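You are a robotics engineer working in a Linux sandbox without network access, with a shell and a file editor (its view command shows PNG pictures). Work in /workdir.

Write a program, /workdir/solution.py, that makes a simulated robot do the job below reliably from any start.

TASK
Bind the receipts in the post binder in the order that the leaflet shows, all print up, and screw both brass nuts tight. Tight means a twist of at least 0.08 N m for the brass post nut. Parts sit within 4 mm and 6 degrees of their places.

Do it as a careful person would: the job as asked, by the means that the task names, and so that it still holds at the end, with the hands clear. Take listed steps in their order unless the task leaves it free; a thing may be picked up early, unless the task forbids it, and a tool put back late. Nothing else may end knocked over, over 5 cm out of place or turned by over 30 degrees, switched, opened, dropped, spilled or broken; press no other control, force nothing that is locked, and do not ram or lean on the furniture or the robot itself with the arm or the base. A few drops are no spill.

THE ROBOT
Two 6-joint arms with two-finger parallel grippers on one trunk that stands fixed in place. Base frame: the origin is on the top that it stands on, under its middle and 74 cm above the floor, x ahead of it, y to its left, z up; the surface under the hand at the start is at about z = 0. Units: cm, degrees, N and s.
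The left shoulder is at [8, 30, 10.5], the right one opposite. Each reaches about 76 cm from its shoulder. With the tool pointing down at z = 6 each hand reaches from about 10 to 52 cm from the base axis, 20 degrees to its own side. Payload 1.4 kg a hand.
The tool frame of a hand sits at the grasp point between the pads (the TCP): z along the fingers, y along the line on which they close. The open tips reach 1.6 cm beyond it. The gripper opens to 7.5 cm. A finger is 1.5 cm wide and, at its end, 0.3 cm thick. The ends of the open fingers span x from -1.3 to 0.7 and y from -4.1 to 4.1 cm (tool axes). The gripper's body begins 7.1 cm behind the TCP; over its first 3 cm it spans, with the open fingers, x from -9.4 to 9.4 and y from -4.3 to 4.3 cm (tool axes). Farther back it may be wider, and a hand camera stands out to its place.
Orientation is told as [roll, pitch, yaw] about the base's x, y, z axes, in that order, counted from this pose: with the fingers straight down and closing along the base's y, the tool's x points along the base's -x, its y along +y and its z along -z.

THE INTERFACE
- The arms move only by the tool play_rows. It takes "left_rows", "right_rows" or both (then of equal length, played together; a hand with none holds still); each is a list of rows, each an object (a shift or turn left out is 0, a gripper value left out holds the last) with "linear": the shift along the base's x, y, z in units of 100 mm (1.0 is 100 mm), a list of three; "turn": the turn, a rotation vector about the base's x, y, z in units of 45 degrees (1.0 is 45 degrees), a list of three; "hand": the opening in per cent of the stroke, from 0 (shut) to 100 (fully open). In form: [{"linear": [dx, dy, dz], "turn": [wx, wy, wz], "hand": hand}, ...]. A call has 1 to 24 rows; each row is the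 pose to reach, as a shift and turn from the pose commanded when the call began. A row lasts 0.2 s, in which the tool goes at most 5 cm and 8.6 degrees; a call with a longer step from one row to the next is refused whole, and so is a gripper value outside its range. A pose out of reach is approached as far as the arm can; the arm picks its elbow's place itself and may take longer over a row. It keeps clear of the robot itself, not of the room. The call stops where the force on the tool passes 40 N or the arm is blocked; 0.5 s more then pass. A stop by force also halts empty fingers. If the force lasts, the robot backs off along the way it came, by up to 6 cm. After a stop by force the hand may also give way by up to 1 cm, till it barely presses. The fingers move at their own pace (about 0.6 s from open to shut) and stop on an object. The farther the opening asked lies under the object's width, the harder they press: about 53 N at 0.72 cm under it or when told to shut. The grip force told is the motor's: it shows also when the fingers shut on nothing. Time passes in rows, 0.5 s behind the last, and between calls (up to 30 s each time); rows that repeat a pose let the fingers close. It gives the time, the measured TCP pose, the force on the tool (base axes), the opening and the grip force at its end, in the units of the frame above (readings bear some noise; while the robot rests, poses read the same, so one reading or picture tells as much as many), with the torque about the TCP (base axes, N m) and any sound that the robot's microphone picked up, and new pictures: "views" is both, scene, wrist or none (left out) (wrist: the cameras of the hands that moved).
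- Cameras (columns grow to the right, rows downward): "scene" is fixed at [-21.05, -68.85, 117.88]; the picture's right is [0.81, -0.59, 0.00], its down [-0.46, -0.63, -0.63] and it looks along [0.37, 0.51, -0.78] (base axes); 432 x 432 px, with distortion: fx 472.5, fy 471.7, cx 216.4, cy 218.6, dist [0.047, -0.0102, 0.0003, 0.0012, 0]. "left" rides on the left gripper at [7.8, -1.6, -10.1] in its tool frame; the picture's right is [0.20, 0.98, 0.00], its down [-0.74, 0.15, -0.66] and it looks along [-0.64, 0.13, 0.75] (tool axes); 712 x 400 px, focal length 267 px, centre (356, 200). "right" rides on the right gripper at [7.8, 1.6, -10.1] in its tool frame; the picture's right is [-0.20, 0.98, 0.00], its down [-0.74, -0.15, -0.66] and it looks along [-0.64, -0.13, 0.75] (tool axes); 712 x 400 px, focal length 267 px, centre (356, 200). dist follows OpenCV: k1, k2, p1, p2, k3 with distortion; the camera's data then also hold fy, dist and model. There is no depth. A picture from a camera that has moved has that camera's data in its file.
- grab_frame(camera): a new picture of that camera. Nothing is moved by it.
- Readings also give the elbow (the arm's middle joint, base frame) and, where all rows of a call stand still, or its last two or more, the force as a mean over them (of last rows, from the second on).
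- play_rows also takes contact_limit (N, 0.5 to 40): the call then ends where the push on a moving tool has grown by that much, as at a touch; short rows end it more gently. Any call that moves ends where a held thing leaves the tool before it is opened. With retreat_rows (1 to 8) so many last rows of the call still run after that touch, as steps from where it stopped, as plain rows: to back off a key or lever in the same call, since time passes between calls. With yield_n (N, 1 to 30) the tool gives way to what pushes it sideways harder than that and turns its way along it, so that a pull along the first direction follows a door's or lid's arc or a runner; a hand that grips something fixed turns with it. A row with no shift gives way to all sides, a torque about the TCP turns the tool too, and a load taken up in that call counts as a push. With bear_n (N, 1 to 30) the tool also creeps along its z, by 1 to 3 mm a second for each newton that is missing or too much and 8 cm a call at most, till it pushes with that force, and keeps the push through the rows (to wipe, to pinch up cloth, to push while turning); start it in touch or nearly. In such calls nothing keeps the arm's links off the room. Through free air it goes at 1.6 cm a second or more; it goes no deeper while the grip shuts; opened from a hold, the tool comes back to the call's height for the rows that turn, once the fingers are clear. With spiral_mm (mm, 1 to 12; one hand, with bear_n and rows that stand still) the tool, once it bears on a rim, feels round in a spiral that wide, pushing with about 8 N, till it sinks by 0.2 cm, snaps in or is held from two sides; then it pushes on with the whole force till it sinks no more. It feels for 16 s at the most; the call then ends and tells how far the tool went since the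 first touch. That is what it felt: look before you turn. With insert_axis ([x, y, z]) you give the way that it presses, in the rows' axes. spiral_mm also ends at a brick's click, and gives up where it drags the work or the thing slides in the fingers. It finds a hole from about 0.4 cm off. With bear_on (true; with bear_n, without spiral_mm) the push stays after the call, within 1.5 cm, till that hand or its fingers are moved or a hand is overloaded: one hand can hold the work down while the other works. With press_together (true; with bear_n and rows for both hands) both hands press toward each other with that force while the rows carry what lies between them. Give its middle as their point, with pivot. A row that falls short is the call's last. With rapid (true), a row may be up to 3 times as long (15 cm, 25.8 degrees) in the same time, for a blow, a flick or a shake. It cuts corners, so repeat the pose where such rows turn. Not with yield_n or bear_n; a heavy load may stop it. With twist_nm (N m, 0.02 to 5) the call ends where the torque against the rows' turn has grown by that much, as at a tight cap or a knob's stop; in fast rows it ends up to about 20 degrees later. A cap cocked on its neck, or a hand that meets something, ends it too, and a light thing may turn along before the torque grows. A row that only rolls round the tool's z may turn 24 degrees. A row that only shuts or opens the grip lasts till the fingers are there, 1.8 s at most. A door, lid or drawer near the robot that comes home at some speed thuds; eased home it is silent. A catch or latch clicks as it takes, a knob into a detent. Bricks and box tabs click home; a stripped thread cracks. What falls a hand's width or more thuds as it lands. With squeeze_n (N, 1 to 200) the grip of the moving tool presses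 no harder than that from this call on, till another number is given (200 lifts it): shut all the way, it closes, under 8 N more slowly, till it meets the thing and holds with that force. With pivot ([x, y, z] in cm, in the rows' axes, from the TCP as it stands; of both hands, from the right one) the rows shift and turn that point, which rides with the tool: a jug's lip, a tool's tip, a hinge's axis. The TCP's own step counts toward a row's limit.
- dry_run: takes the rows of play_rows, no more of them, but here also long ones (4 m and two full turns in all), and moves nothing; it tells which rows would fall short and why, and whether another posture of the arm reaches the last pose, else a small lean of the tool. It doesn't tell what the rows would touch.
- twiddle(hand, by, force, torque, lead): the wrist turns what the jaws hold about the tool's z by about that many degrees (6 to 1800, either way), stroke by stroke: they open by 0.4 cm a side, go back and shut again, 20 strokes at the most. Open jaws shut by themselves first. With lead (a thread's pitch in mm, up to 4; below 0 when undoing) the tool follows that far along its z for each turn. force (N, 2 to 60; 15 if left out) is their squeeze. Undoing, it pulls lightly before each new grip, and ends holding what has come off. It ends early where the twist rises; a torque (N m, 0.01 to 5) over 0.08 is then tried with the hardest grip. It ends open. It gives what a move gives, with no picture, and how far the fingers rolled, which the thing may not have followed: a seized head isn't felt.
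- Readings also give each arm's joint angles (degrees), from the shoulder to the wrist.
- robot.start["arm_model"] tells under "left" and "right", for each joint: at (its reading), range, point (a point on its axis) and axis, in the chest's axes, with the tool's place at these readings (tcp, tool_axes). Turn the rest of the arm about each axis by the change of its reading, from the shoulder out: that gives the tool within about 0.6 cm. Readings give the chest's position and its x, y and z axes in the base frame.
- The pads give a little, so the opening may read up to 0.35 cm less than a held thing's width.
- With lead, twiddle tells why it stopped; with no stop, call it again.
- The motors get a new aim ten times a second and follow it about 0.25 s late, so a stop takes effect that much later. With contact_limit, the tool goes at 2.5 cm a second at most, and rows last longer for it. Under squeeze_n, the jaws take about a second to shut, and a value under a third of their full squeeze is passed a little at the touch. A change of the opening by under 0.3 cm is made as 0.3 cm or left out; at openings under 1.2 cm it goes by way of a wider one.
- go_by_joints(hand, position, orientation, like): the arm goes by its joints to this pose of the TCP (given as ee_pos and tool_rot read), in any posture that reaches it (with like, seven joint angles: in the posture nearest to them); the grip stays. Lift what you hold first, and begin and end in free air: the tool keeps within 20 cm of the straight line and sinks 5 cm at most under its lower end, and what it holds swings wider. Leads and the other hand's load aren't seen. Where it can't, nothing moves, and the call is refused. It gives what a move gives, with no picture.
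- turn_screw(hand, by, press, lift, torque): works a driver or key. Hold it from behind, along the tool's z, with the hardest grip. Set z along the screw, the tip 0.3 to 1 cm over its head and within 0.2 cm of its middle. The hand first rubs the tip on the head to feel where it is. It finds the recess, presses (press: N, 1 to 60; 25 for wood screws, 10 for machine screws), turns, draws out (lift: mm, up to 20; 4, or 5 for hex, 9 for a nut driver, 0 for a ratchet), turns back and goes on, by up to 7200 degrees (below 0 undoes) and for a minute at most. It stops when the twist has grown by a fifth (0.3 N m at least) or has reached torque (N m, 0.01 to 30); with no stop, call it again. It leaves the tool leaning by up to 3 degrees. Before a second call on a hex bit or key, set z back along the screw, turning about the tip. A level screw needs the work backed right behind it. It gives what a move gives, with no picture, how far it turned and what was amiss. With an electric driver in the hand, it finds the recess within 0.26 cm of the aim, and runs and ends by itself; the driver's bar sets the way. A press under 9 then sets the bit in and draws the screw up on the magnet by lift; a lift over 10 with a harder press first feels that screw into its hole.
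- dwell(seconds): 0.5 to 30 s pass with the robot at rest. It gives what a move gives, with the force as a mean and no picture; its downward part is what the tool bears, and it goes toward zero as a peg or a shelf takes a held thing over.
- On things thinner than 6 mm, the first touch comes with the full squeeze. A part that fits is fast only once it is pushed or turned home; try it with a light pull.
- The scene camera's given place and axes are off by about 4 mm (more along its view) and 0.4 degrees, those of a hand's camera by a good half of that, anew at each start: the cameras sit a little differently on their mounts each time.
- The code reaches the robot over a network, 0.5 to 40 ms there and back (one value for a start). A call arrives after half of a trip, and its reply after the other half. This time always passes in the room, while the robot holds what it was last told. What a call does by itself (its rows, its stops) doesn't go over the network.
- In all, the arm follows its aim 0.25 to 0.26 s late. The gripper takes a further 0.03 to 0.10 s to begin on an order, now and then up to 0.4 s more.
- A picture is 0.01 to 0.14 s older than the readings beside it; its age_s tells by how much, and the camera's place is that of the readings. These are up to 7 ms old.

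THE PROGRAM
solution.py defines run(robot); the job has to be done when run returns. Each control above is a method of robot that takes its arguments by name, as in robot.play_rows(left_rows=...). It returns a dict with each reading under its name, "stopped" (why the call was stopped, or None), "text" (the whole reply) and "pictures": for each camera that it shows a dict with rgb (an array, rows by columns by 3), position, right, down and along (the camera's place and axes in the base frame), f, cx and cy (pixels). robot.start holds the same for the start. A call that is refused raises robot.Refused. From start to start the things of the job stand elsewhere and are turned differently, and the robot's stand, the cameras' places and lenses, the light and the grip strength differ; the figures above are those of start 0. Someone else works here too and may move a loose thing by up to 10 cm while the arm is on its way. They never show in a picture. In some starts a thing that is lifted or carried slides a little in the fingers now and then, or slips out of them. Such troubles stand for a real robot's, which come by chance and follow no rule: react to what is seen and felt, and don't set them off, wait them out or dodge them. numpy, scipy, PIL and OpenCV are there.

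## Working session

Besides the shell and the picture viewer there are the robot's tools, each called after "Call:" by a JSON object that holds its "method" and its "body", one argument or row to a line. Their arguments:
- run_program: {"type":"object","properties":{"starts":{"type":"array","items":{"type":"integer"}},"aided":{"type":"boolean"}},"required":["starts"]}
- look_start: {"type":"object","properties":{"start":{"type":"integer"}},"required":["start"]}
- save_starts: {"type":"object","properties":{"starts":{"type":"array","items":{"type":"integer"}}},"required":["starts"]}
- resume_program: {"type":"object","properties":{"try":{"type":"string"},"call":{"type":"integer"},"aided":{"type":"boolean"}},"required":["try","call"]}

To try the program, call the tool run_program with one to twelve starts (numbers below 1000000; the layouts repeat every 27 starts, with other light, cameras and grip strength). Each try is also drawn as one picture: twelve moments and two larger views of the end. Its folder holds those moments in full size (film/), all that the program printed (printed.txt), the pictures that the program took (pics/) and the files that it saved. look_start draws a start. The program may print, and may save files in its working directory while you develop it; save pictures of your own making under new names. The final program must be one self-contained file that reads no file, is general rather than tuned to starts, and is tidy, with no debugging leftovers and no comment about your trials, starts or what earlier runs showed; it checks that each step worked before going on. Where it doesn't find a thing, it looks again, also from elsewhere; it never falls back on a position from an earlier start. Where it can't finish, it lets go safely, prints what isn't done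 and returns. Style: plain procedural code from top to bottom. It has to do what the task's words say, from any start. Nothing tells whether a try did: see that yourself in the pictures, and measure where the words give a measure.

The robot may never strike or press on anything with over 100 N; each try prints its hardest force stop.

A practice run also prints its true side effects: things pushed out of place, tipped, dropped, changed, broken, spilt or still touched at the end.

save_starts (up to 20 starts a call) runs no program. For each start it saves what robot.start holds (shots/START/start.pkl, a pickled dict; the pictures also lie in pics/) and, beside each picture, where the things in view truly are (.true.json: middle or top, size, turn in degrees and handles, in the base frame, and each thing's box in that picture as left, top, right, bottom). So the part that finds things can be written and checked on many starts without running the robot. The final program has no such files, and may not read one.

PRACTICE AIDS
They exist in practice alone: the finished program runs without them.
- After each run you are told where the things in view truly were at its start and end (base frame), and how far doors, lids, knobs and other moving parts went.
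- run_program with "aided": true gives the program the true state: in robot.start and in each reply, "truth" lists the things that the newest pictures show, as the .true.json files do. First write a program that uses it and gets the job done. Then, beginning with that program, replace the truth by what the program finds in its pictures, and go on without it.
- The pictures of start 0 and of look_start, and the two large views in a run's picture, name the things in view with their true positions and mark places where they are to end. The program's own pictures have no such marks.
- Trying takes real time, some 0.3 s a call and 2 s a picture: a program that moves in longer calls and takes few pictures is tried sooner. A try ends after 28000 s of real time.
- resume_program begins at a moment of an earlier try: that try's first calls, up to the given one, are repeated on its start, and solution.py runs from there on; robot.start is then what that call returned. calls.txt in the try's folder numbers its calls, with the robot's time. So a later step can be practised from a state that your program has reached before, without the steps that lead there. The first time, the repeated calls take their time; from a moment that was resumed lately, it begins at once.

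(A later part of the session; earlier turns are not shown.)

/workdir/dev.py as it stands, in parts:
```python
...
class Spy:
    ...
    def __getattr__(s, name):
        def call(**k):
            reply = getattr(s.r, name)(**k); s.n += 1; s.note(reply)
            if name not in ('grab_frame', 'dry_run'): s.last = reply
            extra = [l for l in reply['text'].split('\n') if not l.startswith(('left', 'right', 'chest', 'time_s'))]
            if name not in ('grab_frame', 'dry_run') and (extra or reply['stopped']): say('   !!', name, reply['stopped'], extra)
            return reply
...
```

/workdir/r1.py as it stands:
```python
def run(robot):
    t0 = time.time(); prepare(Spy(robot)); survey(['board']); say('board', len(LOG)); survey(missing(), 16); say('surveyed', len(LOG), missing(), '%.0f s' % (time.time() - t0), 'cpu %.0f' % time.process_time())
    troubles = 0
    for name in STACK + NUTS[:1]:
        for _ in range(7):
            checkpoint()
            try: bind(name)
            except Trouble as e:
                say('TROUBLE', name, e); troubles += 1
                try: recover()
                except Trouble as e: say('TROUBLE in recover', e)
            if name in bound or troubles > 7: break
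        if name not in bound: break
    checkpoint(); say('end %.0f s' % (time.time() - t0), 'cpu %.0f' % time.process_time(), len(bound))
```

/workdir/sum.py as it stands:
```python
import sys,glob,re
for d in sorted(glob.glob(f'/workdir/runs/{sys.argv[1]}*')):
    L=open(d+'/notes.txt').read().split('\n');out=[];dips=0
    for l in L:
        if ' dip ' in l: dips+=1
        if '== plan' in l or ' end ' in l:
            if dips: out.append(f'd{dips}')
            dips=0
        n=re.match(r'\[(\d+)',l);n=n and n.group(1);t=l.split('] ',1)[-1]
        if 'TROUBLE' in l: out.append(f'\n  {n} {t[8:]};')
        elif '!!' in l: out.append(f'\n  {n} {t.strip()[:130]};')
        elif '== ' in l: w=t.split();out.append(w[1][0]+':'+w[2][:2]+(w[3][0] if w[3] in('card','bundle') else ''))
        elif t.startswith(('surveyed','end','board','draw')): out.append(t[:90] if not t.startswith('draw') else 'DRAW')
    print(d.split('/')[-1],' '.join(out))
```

```bash
cd /workdir
sed -i "s/if not l.startswith(('left', 'right', 'chest', 'time_s'))\]/if not l.startswith(('left', 'right', 'chest', 'time_s', 'stops so far'))]/" dev.py
sed -i "s/elif '!!' in l: /elif '!!' in l and \"None ['stops so far\" not in l: /; s/    print(d.split('\/')\[-1\],' '.join(out))/    print(d.split('\/')[-1],' '.join(out)[:1100])/" sum.py
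cat > nt <<'E'
#!/bin/bash
# nt RUN lo hi [maxlines]: notes between calls
grep -v "None \['stops so far" /workdir/runs/$1*/notes.txt | awk -v lo=$2 -v hi=$3 '{n=substr($1,2)+0; if(n>=lo&&n<=hi) print}' | sed 's/ [0-9]*s\]/]/; s/  */ /g' | cut -c1-${5:-170} | head -${4:-40}
E
chmod +x nt; mkdir -p layouts; for d in runs/018_*; do n=${d##*start}; cp $d/layout.json layouts/$((n%27)).json; done; ./nt 018_start27 417 526 40; echo; ./nt 018_start29 400 484 40
```

```text
[418] top cover ag 0.98 seen 0.92 d [-0.24 -0.06 -0.07] [-0.07 -0.45 -0.2 ] T[32.4, 3.2] y-91.0 t0 z[6.1, 6.6] T[32.4, 2.5] y-90.0 t0 z[0.0, 8.3]
[418] studs [-0.25 2.75 0.75 1.75] [0.67 0.71] [0.13 0.05 0.02 0.36]
[418] == plan strip right straight lean 16 along -1 [0. 1.7 6.5] [ -0. 0. 180.] from [48.81 -2.32 1.8 ] [ 0. 0. 63.38]
[424] top cover ag 0.91 seen 0.71 d [-0.11 -0.04 -0.25] [-0.07 0.79 -0.03] T[32.4, 3.2] y-91.0 t0 z[6.1, 6.6] T[32.4, 2.5] y-90.0 t0 z[0.0, 8.3]
[424] studs [-0.75 1.75 -1. -1.25] [0.71 0.62] [ 0.15 0.02 0.18 -0.31]
[427] close strip [-0.41 0.88 0.05] [0. 0. 0.12] T[49.0, -3.0] y-117.0 t0 z[1.3, 1.8]
[430] gripped [-0.01 -0.01 0.08] F [-5.8, -4.7, 1.4] T [0.13, 0.06, 0.12] w 1.47 g 52.5
[432] held strip ag 0.68 seen 0.51 d [-0.44 0.08 -0.08] [-1.06 1.73 -1.02] T[49.1, -2.9] y-117.0 t1 z[5.8, 6.4] 
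[434] held strip ag 0.79 seen 0.46 d [ 0.87 0.01 -0.35] [-1.08 2.97 -0.26] T[34.0, 3.3] y-90.0 t2 z[9.5, 10.1] 
[439] dip [0.04 0.12] exp [0.04 0.06] gap 0.58 first 0.19 sunk 0.19 F [-6.7, -6.2, 0.2] T [-0.15, 0.06, 0.01] w 1.47 g 52.5
[441] held strip ag 0.89 seen 0.50 d [-0.36 -0. -0.03] [-0.22 -0.22 0.68] T[34.2, 2.6] y-89.0 t3 z[8.9, 10.0] 
[443] dip [ 0.02 -0.03] exp [0.04 0.06] gap 0.52 first 0.29 sunk 0.29 F [-4.0, -4.8, 2.1] T [-0.08, 0.03, 0.04] w 1.47 g 53.5
[445] held strip ag 0.91 seen 0.50 d [-0.05 -0.01 -0.05] [-0.26 1.63 -0.24] T[34.1, 2.8] y-90.0 t2 z[9.1, 10.1] 
[447] dip [0.09 0.09] exp [0.04 0.06] gap 0.58 first 0.33 sunk 0.33 F [-4.0, -4.3, 1.5] T [-0.04, -0.07, 0.02] w 1.47 g 53.1
[449] held strip ag 0.92 seen 0.51 d [0. 0.01 0.04] [ 0.01 -0.2 0.33] T[34.2, 3.0] y-90.0 t4 z[9.0, 10.2] 
[451] dip [-0.12 0.09] exp [0.04 0.06] gap 0.65 first 0.26 sunk 0.26 F [-5.6, -5.6, 1.1] T [-0.05, -0.03, 0.02] w 1.47 g 53.0
[453] held strip ag 0.93 seen 0.50 d [-0.05 0.02 0.07] [0.31 0.61 0.2 ] T[34.0, 2.9] y-90.0 t3 z[9.1, 10.2] 
[455] dip [0.23 0.02] exp [0.04 0.06] gap 0.59 first 0.29 sunk 0.29 F [-7.2, -6.8, -0.4] T [0.01, -0.07, 0.04] w 1.47 g 52.6
[457] held strip ag 0.89 seen 0.49 d [ 0.14 -0.02 -0.09] [-0.81 1.01 0.28] T[34.4, 2.9] y-90.0 t2 z[8.9, 9.6] 
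[459] dip [-0.07 0.16] exp [0.04 0.06] gap 0.45 first 0.33 sunk 0.33 F [-3.8, -4.8, 1.1] T [-0.05, 0.0, 0.0] w 1.47 g 53.0
[461] held strip ag 0.96 seen 0.49 d [-0.01 0.01 0. ] [-0.24 0.85 0.13] T[34.1, 2.9] y-90.0 t2 z[9.1, 9.8] 
[464] dip [0.14 0.3 ] exp [0.04 0.06] gap 0.54 first 1.10 sunk 1.28 F [-7.5, -8.6, 0.3] T [0.01, -0.05, -0.04] w 1.47 g 53.0
[465] lowered [0.15 0.17 0.55] F [6.2, 7.1, 5.6] T [-0.22, 0.11, -0.01] w 1.47 g 53.1
[468] top cover ag 0.89 seen 0.72 d [-0.03 0.01 -0.02] [-0.88 0.75 0.39] T[32.4, 3.2] y-90.0 t0 z[6.1, 6.6] T[32.4, 2.5] y-90.0 t0 z[0.0, 8.3]
[468] top cover ag 0.15 seen 0.75 d [-1.12 -1.08 -0.6 ] [-0.25 0.94 10.36] T[32.4, 3.2] y-90.0 t0 z[6.1, 6.6] T[32.4, 2.5] y-90.0 t0 z[0.0, 8.3]
[474] top cover ag 0.79 seen 0.75 d [ 0.01 -0.01 -0.11] [-0.2 -0.25 0.07] T[32.4, 3.2] y-90.0 t0 z[6.1, 6.6] T[32.4, 2.5] y-90.0 t0 z[0.0, 8.3]
[474] top cover ag 0.22 seen 0.74 d [-0.36 -0.84 -1.07] [ 0.52 3.19 -9.57] T[32.4, 3.2] y-90.0 t0 z[6.1, 6.6] T[32.4, 2.5] y-90.0 t0 z[0.0, 8.3]
[476] top cover ag 0.86 seen 0.82 d [-0.67 -0.22 -0.02] [1.88 2.03 1.58] T[32.4, 3.2] y-90.0 t0 z[6.1, 6.6] T[32.4, 2.5] y-90.0 t0 z[0.0, 8.3]
[479] top cover ag 0.74 seen 0.76 d [ 0.14 -0.34 -0.36] [ 1.86 -2.42 -0.95] T[32.4, 3.2] y-90.0 t0 z[6.1, 6.6] T[32.4, 2.5] y-90.0 t0 z[0.0, 8.3]
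[479] studs [-5.25 2.75 -4.5 -1.75] [0.44 0.25] [ 0.18 -0.23 0.01 0.01]
[479] top strip ag 0.26 seen 0.78 d [-0.01 0.03 0.02] [-0.06 0.29 -0.52] T[34.2, 3.0] y-90.0 t0 z[7.4, 7.9] T[32.4, 2.5] y-90.0 t0 z[0.0, 8.3]
[481] top cover ag 0.77 seen 0.90 d [ 0.29 0.21 -1.75] [-0.58 0.37 1.39] T[32.4, 3.2] y-90.0 t0 z[6.1, 6.6] T[32.4, 2.5] y-90.0 t0 z[0.0, 8.3]
[481] top cover ag 0.86 seen 0.81 d [-0.71 -0.67 0.12] [0.64 1.23 1.66] T[32.4, 3.2] y-90.0 t0 z[6.1, 6.6] T[32.4, 2.5] y-90.0 t0 z[0.0, 8.3]
[484] top cover ag 0.72 seen 0.77 d [ 0.19 -0.32 -0.18] [-0.37 -0.42 -0.59] T[32.4, 3.2] y-90.0 t0 z[6.1, 6.6] T[32.4, 2.5] y-90.0 t0 z[0.0, 8.3]
[484] studs [-5. -1.5 -4.5 -4.5] [0.44 0.26] [-0.02 -0.25 -0.01 0.02]
[484] top strip ag 0.35 seen 0.78 d [-0.02 0.05 0.02] [-0.04 0.33 -0.64] T[34.2, 3.0] y-90.0 t0 z[7.4, 7.9] T[32.4, 2.5] y-90.0 t0 z[0.0, 8.3]
[486] top cover ag 0.79 seen 0.91 d [ 0.53 0.15 -1.76] [-0.65 0.51 1.59] T[32.4, 3.2] y-90.0 t0 z[6.1, 6.6] T[32.4, 2.5] y-90.0 t0 z[0.0, 8.3]
[486] top cover ag 0.86 seen 0.82 d [-0.53 -0.73 0.14] [0.16 0.92 1.71] T[32.4, 3.2] y-90.0 t0 z[6.1, 6.6] T[32.4, 2.5] y-90.0 t0 z[0.0, 8.3]
[489] top cover ag 0.74 seen 0.78 d [ 0.21 -0.29 -0.24] [-0.33 -1.37 -0.65] T[32.4, 3.2] y-90.0 t0 z[6.1, 6.6] T[32.4, 2.5] y-90.0 t0 z[0.0, 8.3]
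[489] studs [-5. -0.75 -4.75 -4. ] [0.44 0.27] [ 0.02 -0.25 -0. 0.02]

[400] lowered [ 0.01 -0.05 -0.08] F [7.8, -9.0, 5.1] T [0.09, 0.15, -0.01] w 5.47 g 59.2
[403] top cover ag 0.92 seen 0.80 d [-0.05 0.06 -0.02] [-0.06 0.86 0.41] T[32.5, -12.0] y-90.0 t0 z[6.1, 6.6] T[32.5, -12.6] y-90.0 t0 z[0.0, 8.3]
[403] studs [ 0.5 -1. -0.75 -1. ] [0.68 0.71] [-0.04 -0.02 -0.04 -0.52]
[403] == plan strip right straight lean 0 along -0 [0. 1.7 6.5] [ -0. 0. 180.] from [ 45.87 -14.39 1.8 ] [ 0. 0. 70.14]
[408] top cover ag 0.93 seen 0.79 d [-0.19 0.04 -0.22] [-0.33 0.21 0.21] T[32.5, -12.0] y-90.0 t0 z[6.1, 6.6] T[32.5, -12.6] y-90.0 t0 z[0.0, 8.3]
[408] studs [ 0.25 0. 1.25 -1.75] [0.78 0.69] [ 0.07 -0.06 0.06 -0.41]
[411] close strip [ 0.68 0.52 -0.11] [0. 0. 0.94] T[46.2, -12.7] y-106.0 t0 z[1.3, 1.8]
[414] gripped [ 0.01 -0.07 0.08] F [-1.3, -1.1, 3.5] T [0.05, 0.09, 0.09] w 0.0 g 45.2
[414] TROUBLE strip the fingers missed it
[417] == plan strip right straight lean 8 along -0 [0. 1.7 6.5] [ -0. -0. 180.] from [ 45.61 -13.57 1.69] [ 0. 0. 71.08]
[420] top cover ag 1.00 seen 0.74 d [-0.07 0.06 -0.22] [-0.5 0.07 0.36] T[32.5, -12.0] y-90.0 t0 z[6.1, 6.6] T[32.5, -12.6] y-90.0 t0 z[0.0, 8.3]
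[420] studs [ 0.25 0. 1. -2. ] [0.66 0.76] [ 0.1 -0.05 0.07 -0.34]
[423] close strip [ 0.26 0.21 -0.19] [ 0. 0. -0.84] T[46.2, -12.7] y-106.0 t0 z[1.3, 1.8]
[425] gripped [ 0.04 -0.08 0.05] F [-0.3, -1.2, 3.7] T [0.16, 0.05, 0.06] w 1.5 g 59.1
[427] held strip ag 0.74 seen 0.48 d [-0.03 -0.04 0.08] [-0.68 -1.04 0.05] T[46.2, -12.7] y-106.0 t1 z[5.1, 5.7] 
[429] held strip ag 0.88 seen 0.44 d [0.11 0.1 0.41] [-1.23 -0.84 0.24] T[34.1, -12.3] y-90.0 t2 z[10.3, 11.2] 
[431] dip [0.04 0.1 ] exp [0.06 0.1 ] gap 0.67 first -0.09 sunk -0.09 F [-6.0, -5.3, 3.2] T [0.31, -0.05, 0.03] w 1.5 g 58.6
[433] held strip ag 0.86 seen 0.48 d [-0.22 -0.06 -0.3 ] [-0.11 1.75 -0.71] T[34.3, -12.2] y-90.0 t1 z[9.1, 9.7] 
[435] dip [0.17 0.09] exp [0.06 0.1 ] gap 0.59 first 0.20 sunk 0.20 F [-6.1, -4.3, 2.1] T [0.24, -0.02, -0.01] w 1.5 g 59.1
[437] held strip ag 0.88 seen 0.46 d [0.25 0.04 0.2 ] [-0.32 -2.75 0.44] T[34.4, -12.0] y-90.0 t1 z[9.3, 10.0] 
[439] dip [0.04 0.18] exp [0.06 0.1 ] gap 0.56 first 0.01 sunk 0.01 F [-5.0, -4.1, 4.4] T [0.22, 0.0, 0.03] w 1.5 g 59.3
[441] held strip ag 0.90 seen 0.48 d [-0.26 -0.04 -0.21] [-0.4 2.19 -0.62] T[34.3, -12.2] y-90.0 t1 z[9.2, 10.0] 
[444] dip [ 0.02 -0. ] exp [0.06 0.1 ] gap 0.62 first 0.89 sunk 1.10 F [-5.7, -3.2, 3.3] T [0.17, -0.06, 0.01] w 1.5 g 59.2
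[446] held strip ag 0.87 seen 0.46 d [0.18 0.05 0.27] [-0.23 -2.19 0.55] T[34.2, -12.0] y-89.0 t2 z[9.3, 10.2] 
[448] dip [0.07 0.04] exp [0.06 0.1 ] gap 0.63 first -0.05 sunk -0.05 F [-4.2, -4.6, 4.1] T [0.22, 0.01, 0.06] w 1.5 g 58.8
[450] held strip ag 0.96 seen 0.48 d [-0.2 -0.04 -0.27] [-0.2 2.28 -0.55] T[34.3, -12.2] y-90.0 t2 z[9.1, 9.8] 
[453] dip [-0.14 0.06] exp [0.06 0.1 ] gap 0.52 first 0.98 sunk 1.12 F [-6.5, -3.9, 3.6] T [0.22, -0.11, 0.0] w 1.5 g 58.5
[455] held strip ag 0.86 seen 0.48 d [-0.02 0. 0.05] [ 0.36 1.17 -0.01] T[34.2, -12.0] y-90.0 t2 z[9.4, 10.3] 
[458] dip [0.02 0.16] exp [0.06 0.1 ] gap 0.59 first 1.00 sunk 1.19 F [-6.5, -5.1, 4.6] T [0.3, -0.03, -0.05] w 1.5 g 58.8
[459] lowered [-0. 0.03 0.07] F [6.5, 3.9, 3.2] T [0.01, 0.1, -0.11] w 1.5 g 59.0
[462] top cover ag 0.78 seen 0.72 d [0. 0.01 0.01] [1.23 0.68 0.17] T[32.5, -12.0] y-90.0 t0 z[6.1, 6.6] T[32.5, -12.6] y-90.0 t0 z[0.0, 8.3]
[462] top cover ag 0.39 seen 0.65 d [ 1.6 -2.06 0.67] [-0.38 0.12 2.38] T[32.5, -12.0] y-90.0 t0 z[6.1, 6.6] T[32.5, -12.6] y-90.0 t0 z[0.0, 8.3]
[465] top cover ag 0.68 seen 0.73 d [-0.1 0.01 -0.18] [ 0.61 -0.06 0.39] T[32.5, -12.0] y-90.0 t0 z[6.1, 6.6] T[32.5, -12.6] y-90.0 t0 z[0.0, 8.3]
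[465] top cover ag 0.19 seen 0.60 d [ 1.4 -2.06 0.18] [-0.07 0.19 2.99] T[32.5, -12.0] y-90.0 t0 z[6.1, 6.6] T[32.5, -12.6] y-90.0 t0 z[0.0, 8.3]
[467] top cover ag 0.78 seen 1.00 d [-0.18 -0.11 -0.18] [ 0.05 0.21 -0.01] T[32.5, -12.0] y-90.0 t0 z[6.1, 6.6] T[32.5, -12.6] y-90.0 t0 z[0.0, 8.3]
[467] top cover ag 0.78 seen 1.00 d [-0.18 -0.11 -0.18] [ 0.06 0.22 -0.01] T[32.5, -12.0] y-90.0 t0 z[6.1, 6.6] T[32.5, -12.6] y-90.0 t0 z[0.0, 8.3]
[467] top cover ag 0.61 seen 0.53 d [ 3.75 -4.29 0.13] [ 0.4 0.52 89.75] T[32.5, -12.0] y-90.0 t0 z[6.1, 6.6] T[32.5, -12.6] y-90.0 t0 z[0.0, 8.3]
[471] TROUBLE strip it is not where it was
[477] top cover ag 0.71 seen 0.74 d [-0.07 0.03 -0.2 ] [ 0.07 -0.71 0.53] T[32.5, -12.0] y-90.0 t0 z[6.1, 6.6] T[32.5, -12.6] y-90.0 t0 z[0.0, 8.3]
[477] top cover ag 0.17 seen 0.63 d [5.2 0.49 0.39] [ 0.32 0.37 41.96] T[32.5, -12.0] y-90.0 t0 z[6.1, 6.6] T[32.5, -12.6] y-90.0 t0 z[0.0, 8.3]
```

```bash
cd /workdir; ls; wc -l src/*.py dev.py r1.py
```

```text
__pycache__
dev.py
dv.py
e1.py
e2.py
e3.py
e4.py
e5.py
e6.py
e7.py
lay.py
layouts
mk
mont.py
nt
off1.py
off2.py
off3.py
pics
pics.py
r1.py
runs
shots
solution.py
src
src_v1
start0
sum.py
t1.py
t10.py
t11.py
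t12.py
t13.py
t14.py
t15.py
t16.py
t17.py
t18.py
t2.py
t3.py
t4.py
t5.py
t6.py
t7.py
t8.py
t9.py
truths.py
v
why.py
x1.py
xlib.py
xv.py
  257 src/a_core.py
  319 src/b_vision.py
  132 src/c_find.py
  293 src/d_plan.py
  398 src/e_task.py
   65 dev.py
   14 r1.py
 1478 total
```

```bash
cd /workdir; cat src/a_core.py
```

```text
"""Binds the receipts in the post binder.  Units: cm, degrees, N.  Poses are 4 x 4 matrices."""
import itertools

import cv2
import numpy as np
from scipy.spatial.transform import Rotation

# ---------------------------------------------------------------- the robot

SIDE = {"left": 1, "right": -1}
DOWN = np.diag([-1.0, 1.0, -1.0, 1.0])
LIMITS = np.array([[-148, 173], [-88, 118], [2, 175], [-88, 88], [2, 178], [-118, 118]], float)
LAG = np.array([0.3, 1.0, 1.0, 0.8, 0.85, 0.9])  # how far friction keeps a joint behind its command
SLACK = np.array([0.25, 0.08, 0.08, 0.15, 0.3, 0.2])  # play between a motor and its link
RUN_UP = np.array([1.0, 1.5, 2.0, -2.1, 2.5, 2.0])  # joint steps that together lower the tool about straight
FINGER_END = 1.6
FINGER_MIDDLE = -0.2

arms = {}
room = {}


class Trouble(Exception):
    """A step did not work."""


# ---------------------------------------------------------------- geometry

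def shift(x=0.0, y=0.0, z=0.0):
    pose = np.eye(4)
    pose[:3, 3] = x, y, z
    return pose


def turn(x=0.0, y=0.0, z=0.0):
    pose = np.eye(4)
    pose[:3, :3] = cv2.Rodrigues(np.radians([x, y, z]))[0]
    return pose


def nudge(step):
    return shift(*step[:3]) @ turn(*step[3:])


def turn_of(pose):
    return Rotation.from_matrix(pose[:3, :3]).as_rotvec(degrees=True)


def yaw_of(pose):
    return np.degrees(np.arctan2(pose[1, 0], pose[0, 0]))


def wrap(angle):
    return (angle + 180) % 360 - 180


def inverse(pose):
    return np.linalg.inv(pose)


def carry(pose, points):
    return np.asarray(points) @ pose[:3, :3].T + pose[:3, 3]


def carry_each(poses, points):
    return np.asarray(points) @ poses[..., :3, :3].swapaxes(-1, -2) + poses[..., None, :3, 3]


def apart(first, second):
    """How far two poses are from each other, seen from above."""
    return np.linalg.norm((first - second)[..., :2, 3], axis=-1)


def lying(x, y, z, yaw):
    return shift(x, y, z) @ turn(z=yaw)


def levelled(pose, z):
    return lying(pose[0, 3], pose[1, 3], z, yaw_of(pose))


def slopes(function, at, step=1e-3):
    """The value of a vector function and its Jacobian."""
    value = function(at)
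    return value, np.stack([(function(at + step * unit) - value) / step for unit in np.eye(len(at))], axis=-1)


# ---------------------------------------------------------------- kinematics

def links(hand, q):
    """The frames of the elbow, the wrist's pitch joint and the tool."""
    side = SIDE[hand]
    elbow = shift(6, 30 * side, 10.5) @ turn(z=-side * q[0]) @ shift(x=2) @ turn(y=q[1]) @ shift(z=26.4)
    wrist = elbow @ turn(y=q[2]) @ shift(-6, 0, 24.5) @ turn(y=q[3])
    tool = wrist @ shift(z=7.4) @ turn(x=-side * (q[4] - 90)) @ turn(z=-side * q[5]) @ shift(4.4, 0, 16.63)
    return elbow, wrist, tool


def forward(hand, q):
    return links(hand, q)[2]


def backward(hand, pose):
    """The joint angles for a tool pose, or for each of many.  Where the arm is too short, the elbow's is far past its end."""
    side = SIDE[hand]
    x, y, z = (pose[..., :3, :] @ [-4.4, 0, -16.63, 1] - [6, 30 * side, 10.5]).T
    ahead, left, up = (pose[..., row, :3].T for row in range(3))
    swing = np.arctan2(y, x)
    radial, across = ahead * np.cos(swing) + left * np.sin(swing), left * np.cos(swing) - ahead * np.sin(swing)
    sideways, pitch = np.arcsin(np.clip(-across[2], -1, 1)), np.arctan2(radial[2], up[2]) % (2 * np.pi)
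    out, rise = np.hypot(x, y) - 2 - 7.4 * np.sin(pitch), z - 7.4 * np.cos(pitch)
    upper, lower = 26.4, np.hypot(6, 24.5)
    cosine = (out ** 2 + rise ** 2 - upper ** 2 - lower ** 2) / (2 * upper * lower)
    bend = np.arccos(np.clip(cosine, -1, 1)) - (cosine > 1)
    shoulder = np.arctan2(out, rise) - np.arctan2(lower * np.sin(bend), upper + lower * cosine)
    elbow = bend + np.arctan2(6, 24.5)
    sine, cosine = np.sin(pitch), np.cos(pitch)
    roll = np.arctan2(across[0] * np.cos(sideways) + (radial[0] * sine + up[0] * cosine) * np.sin(sideways), radial[0] * cosine - up[0] * sine)
    return np.degrees([-side * swing, shoulder, elbow, pitch - shoulder - elbow, np.pi / 2 - side * sideways, -side * roll]).T


def tool_pose(hand):
    """Where the tool truly is: its readings with the offsets that the pictures have shown."""
    return forward(hand, arms[hand]["q"] + arms[hand]["offset"])


def joints_for(hand, pose):
    """The joint readings at which the tool is truly at this pose."""
    return backward(hand, pose) - arms[hand]["offset"]


def leeway(q):
    """How many degrees the joints are from their ends, and the elbow from being straight."""
    return np.minimum(np.minimum(q - LIMITS[:, 0], LIMITS[:, 1] - q).min(axis=-1), (q[..., 2] - 22) / 3)


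# ---------------------------------------------------------------- moving

def read_pose(reply, hand):
    pose = shift(*reply[hand + "_ee_pos"])
    pose[:3, :3] = Rotation.from_euler("xyz", reply[hand + "_tool_rot"], degrees=True).as_matrix()
    return pose @ DOWN


def take_readings(reply):
    for hand, arm in arms.items():
        arm["q"] = backward(hand, read_pose(reply, hand))
        arm["width"] = reply[hand + "_gripper_width"]


def start_arms(robot):
    room["robot"] = robot
    for hand, side in SIDE.items():
        mount = shift(7.81, -1.61 * side, -10.09)
        mount[:3, :3] = [[0.2030 * side, -0.7386, -0.6428], [0.9792, 0.1531 * side, 0.1332 * side], [0, -0.6565, 0.7543]]
        arms[hand] = dict(aim=read_pose(robot.start, hand), bias=np.zeros(6), offset=np.zeros(6),
                          doubt=np.eye(6) * 2.0 ** 2, mount=mount, holds=None)
    take_readings(robot.start)
    for arm in arms.values():
        arm["seen_at"] = arm["q"]


def play(hand, commands, opening=None, **options):
    """Sends the joint commands as rows.  False if they were cut short."""
    arm = arms[hand]
    aims = [arm["aim"]]
    for command in commands:
        first, last = aims[-1], forward(hand, np.clip(command, LIMITS[:, 0] + 0.7, LIMITS[:, 1] - 0.7))
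        way, rotation = last[:3, 3] - first[:3, 3], turn_of(last @ inverse(first))
        count = int(max(np.linalg.norm(way) / 4.9, np.linalg.norm(rotation) / 8.4)) + 1
        for part in np.arange(1, count + 1) / count:
            aims.append(turn(*rotation * part) @ first)
            aims[-1][:3, 3] = first[:3, 3] + way * part
    for begin in range(1, len(aims), 24):
        rows = []
        for aim in aims[begin:begin + 24]:
            rows.append({"linear": ((aim - arm["aim"])[:3, 3] / 10).tolist(),
                         "turn": (turn_of(aim @ inverse(arm["aim"])) / 45).tolist()})
            if opening is not None:
                rows[-1]["hand"] = float(np.clip(opening / 7.5 * 100, 0, 100))
        reply = room["robot"].play_rows(**{hand + "_rows": rows}, **options)
        take_readings(reply)
        arm["aim"] = aims[begin:begin + 24][-1]
        if reply["stopped"] or "out of reach" in reply["text"]:
            arm["aim"] = read_pose(reply, hand)
            return False
    return True


def follow(hand, path, opening=None, **options):
    """Moves through joint readings, with each joint's command ahead by what its friction takes."""
    arm = arms[hand]
    last, push, commands = arm["q"], np.zeros(6), []
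    for q in path:
        moves = np.abs(q - last) > 0.12
        push, last = np.where(moves, np.sign(q - last), push), np.where(moves, q, last)
        commands.append(q + arm["bias"] + push * LAG)
    return play(hand, commands + commands[-1:], opening, **options)


def joint_line(hand, first, last):
    """Steps from one set of joint angles to another, slow at both ends."""
    a, b = forward(hand, first), forward(hand, last)
    size = max(np.linalg.norm((a - b)[:3, 3]) / 3.0, np.abs(last - first).max() / 5.5)
    count = int(size + min(size, 1.0)) + 1
    parts = np.arange(1, count + 1) / count
    return [first + (last - first) * part for part in (parts + parts ** 2 * (3 - 2 * parts)) / 2]


def reach(hand, pose):
    q = joints_for(hand, pose)
    if leeway(q) < -2:
        raise Trouble("a pose is out of reach")
    return q


def slide(hand, pose, opening=None, step=1.5):
    """Takes the tool straight to a pose near by."""
    first = tool_pose(hand)
    way, rotation = pose[:3, 3] - first[:3, 3], turn_of(pose @ inverse(first))
    count = int(max(np.linalg.norm(way), np.linalg.norm(rotation) / 3) / step) + 1
    path = []
    for part in np.arange(1, count + 1) / count:
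        between = turn(*rotation * part) @ first
        between[:3, 3] = first[:3, 3] + way * part
        path.append(reach(hand, between))
    if not follow(hand, path, opening):
        raise Trouble("a move was stopped")


def approach(hand, q, opening=None, learn=0.5):
    """Comes down on these joint readings with every joint going the same way as always, which takes up its play."""
    arm = arms[hand]
    lag = np.sign(RUN_UP) * LAG
    run_up = [q - RUN_UP - lag] * 3 + [q + lag - RUN_UP * left for left in (1, 0.65, 0.35, 0.15, 0, 0, 0)]
    if not play(hand, [command + arm["bias"] for command in run_up], opening):
        raise Trouble("a move was stopped")
    arm["bias"] = np.clip(arm["bias"] + learn * (q - arm["q"]), -1.5, 1.5)


def shoulder_turn(hand, q, depth):
    """The turn of the shoulder alone that lowers the tool by so much."""
    unit = np.eye(6)[1]
    return unit * depth / (forward(hand, q) - forward(hand, q + unit))[2, 3]


def dip(hand, depth):
    """Lowers the tool by the shoulder alone, so that the other joints stay where friction holds them."""
    arm = arms[hand]
    change = shoulder_turn(hand, arm["q"], depth)
    change += np.sign(change) * LAG
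    if not play(hand, [arm["q"] + arm["bias"] + change * part for part in (0.2, 0.4, 0.6, 0.8, 1, 1)]):
        raise Trouble("a move was stopped")


def set_fingers(hand, opening, squeeze=200):
    play(hand, [backward(hand, arms[hand]["aim"])], opening, squeeze_n=squeeze)
```

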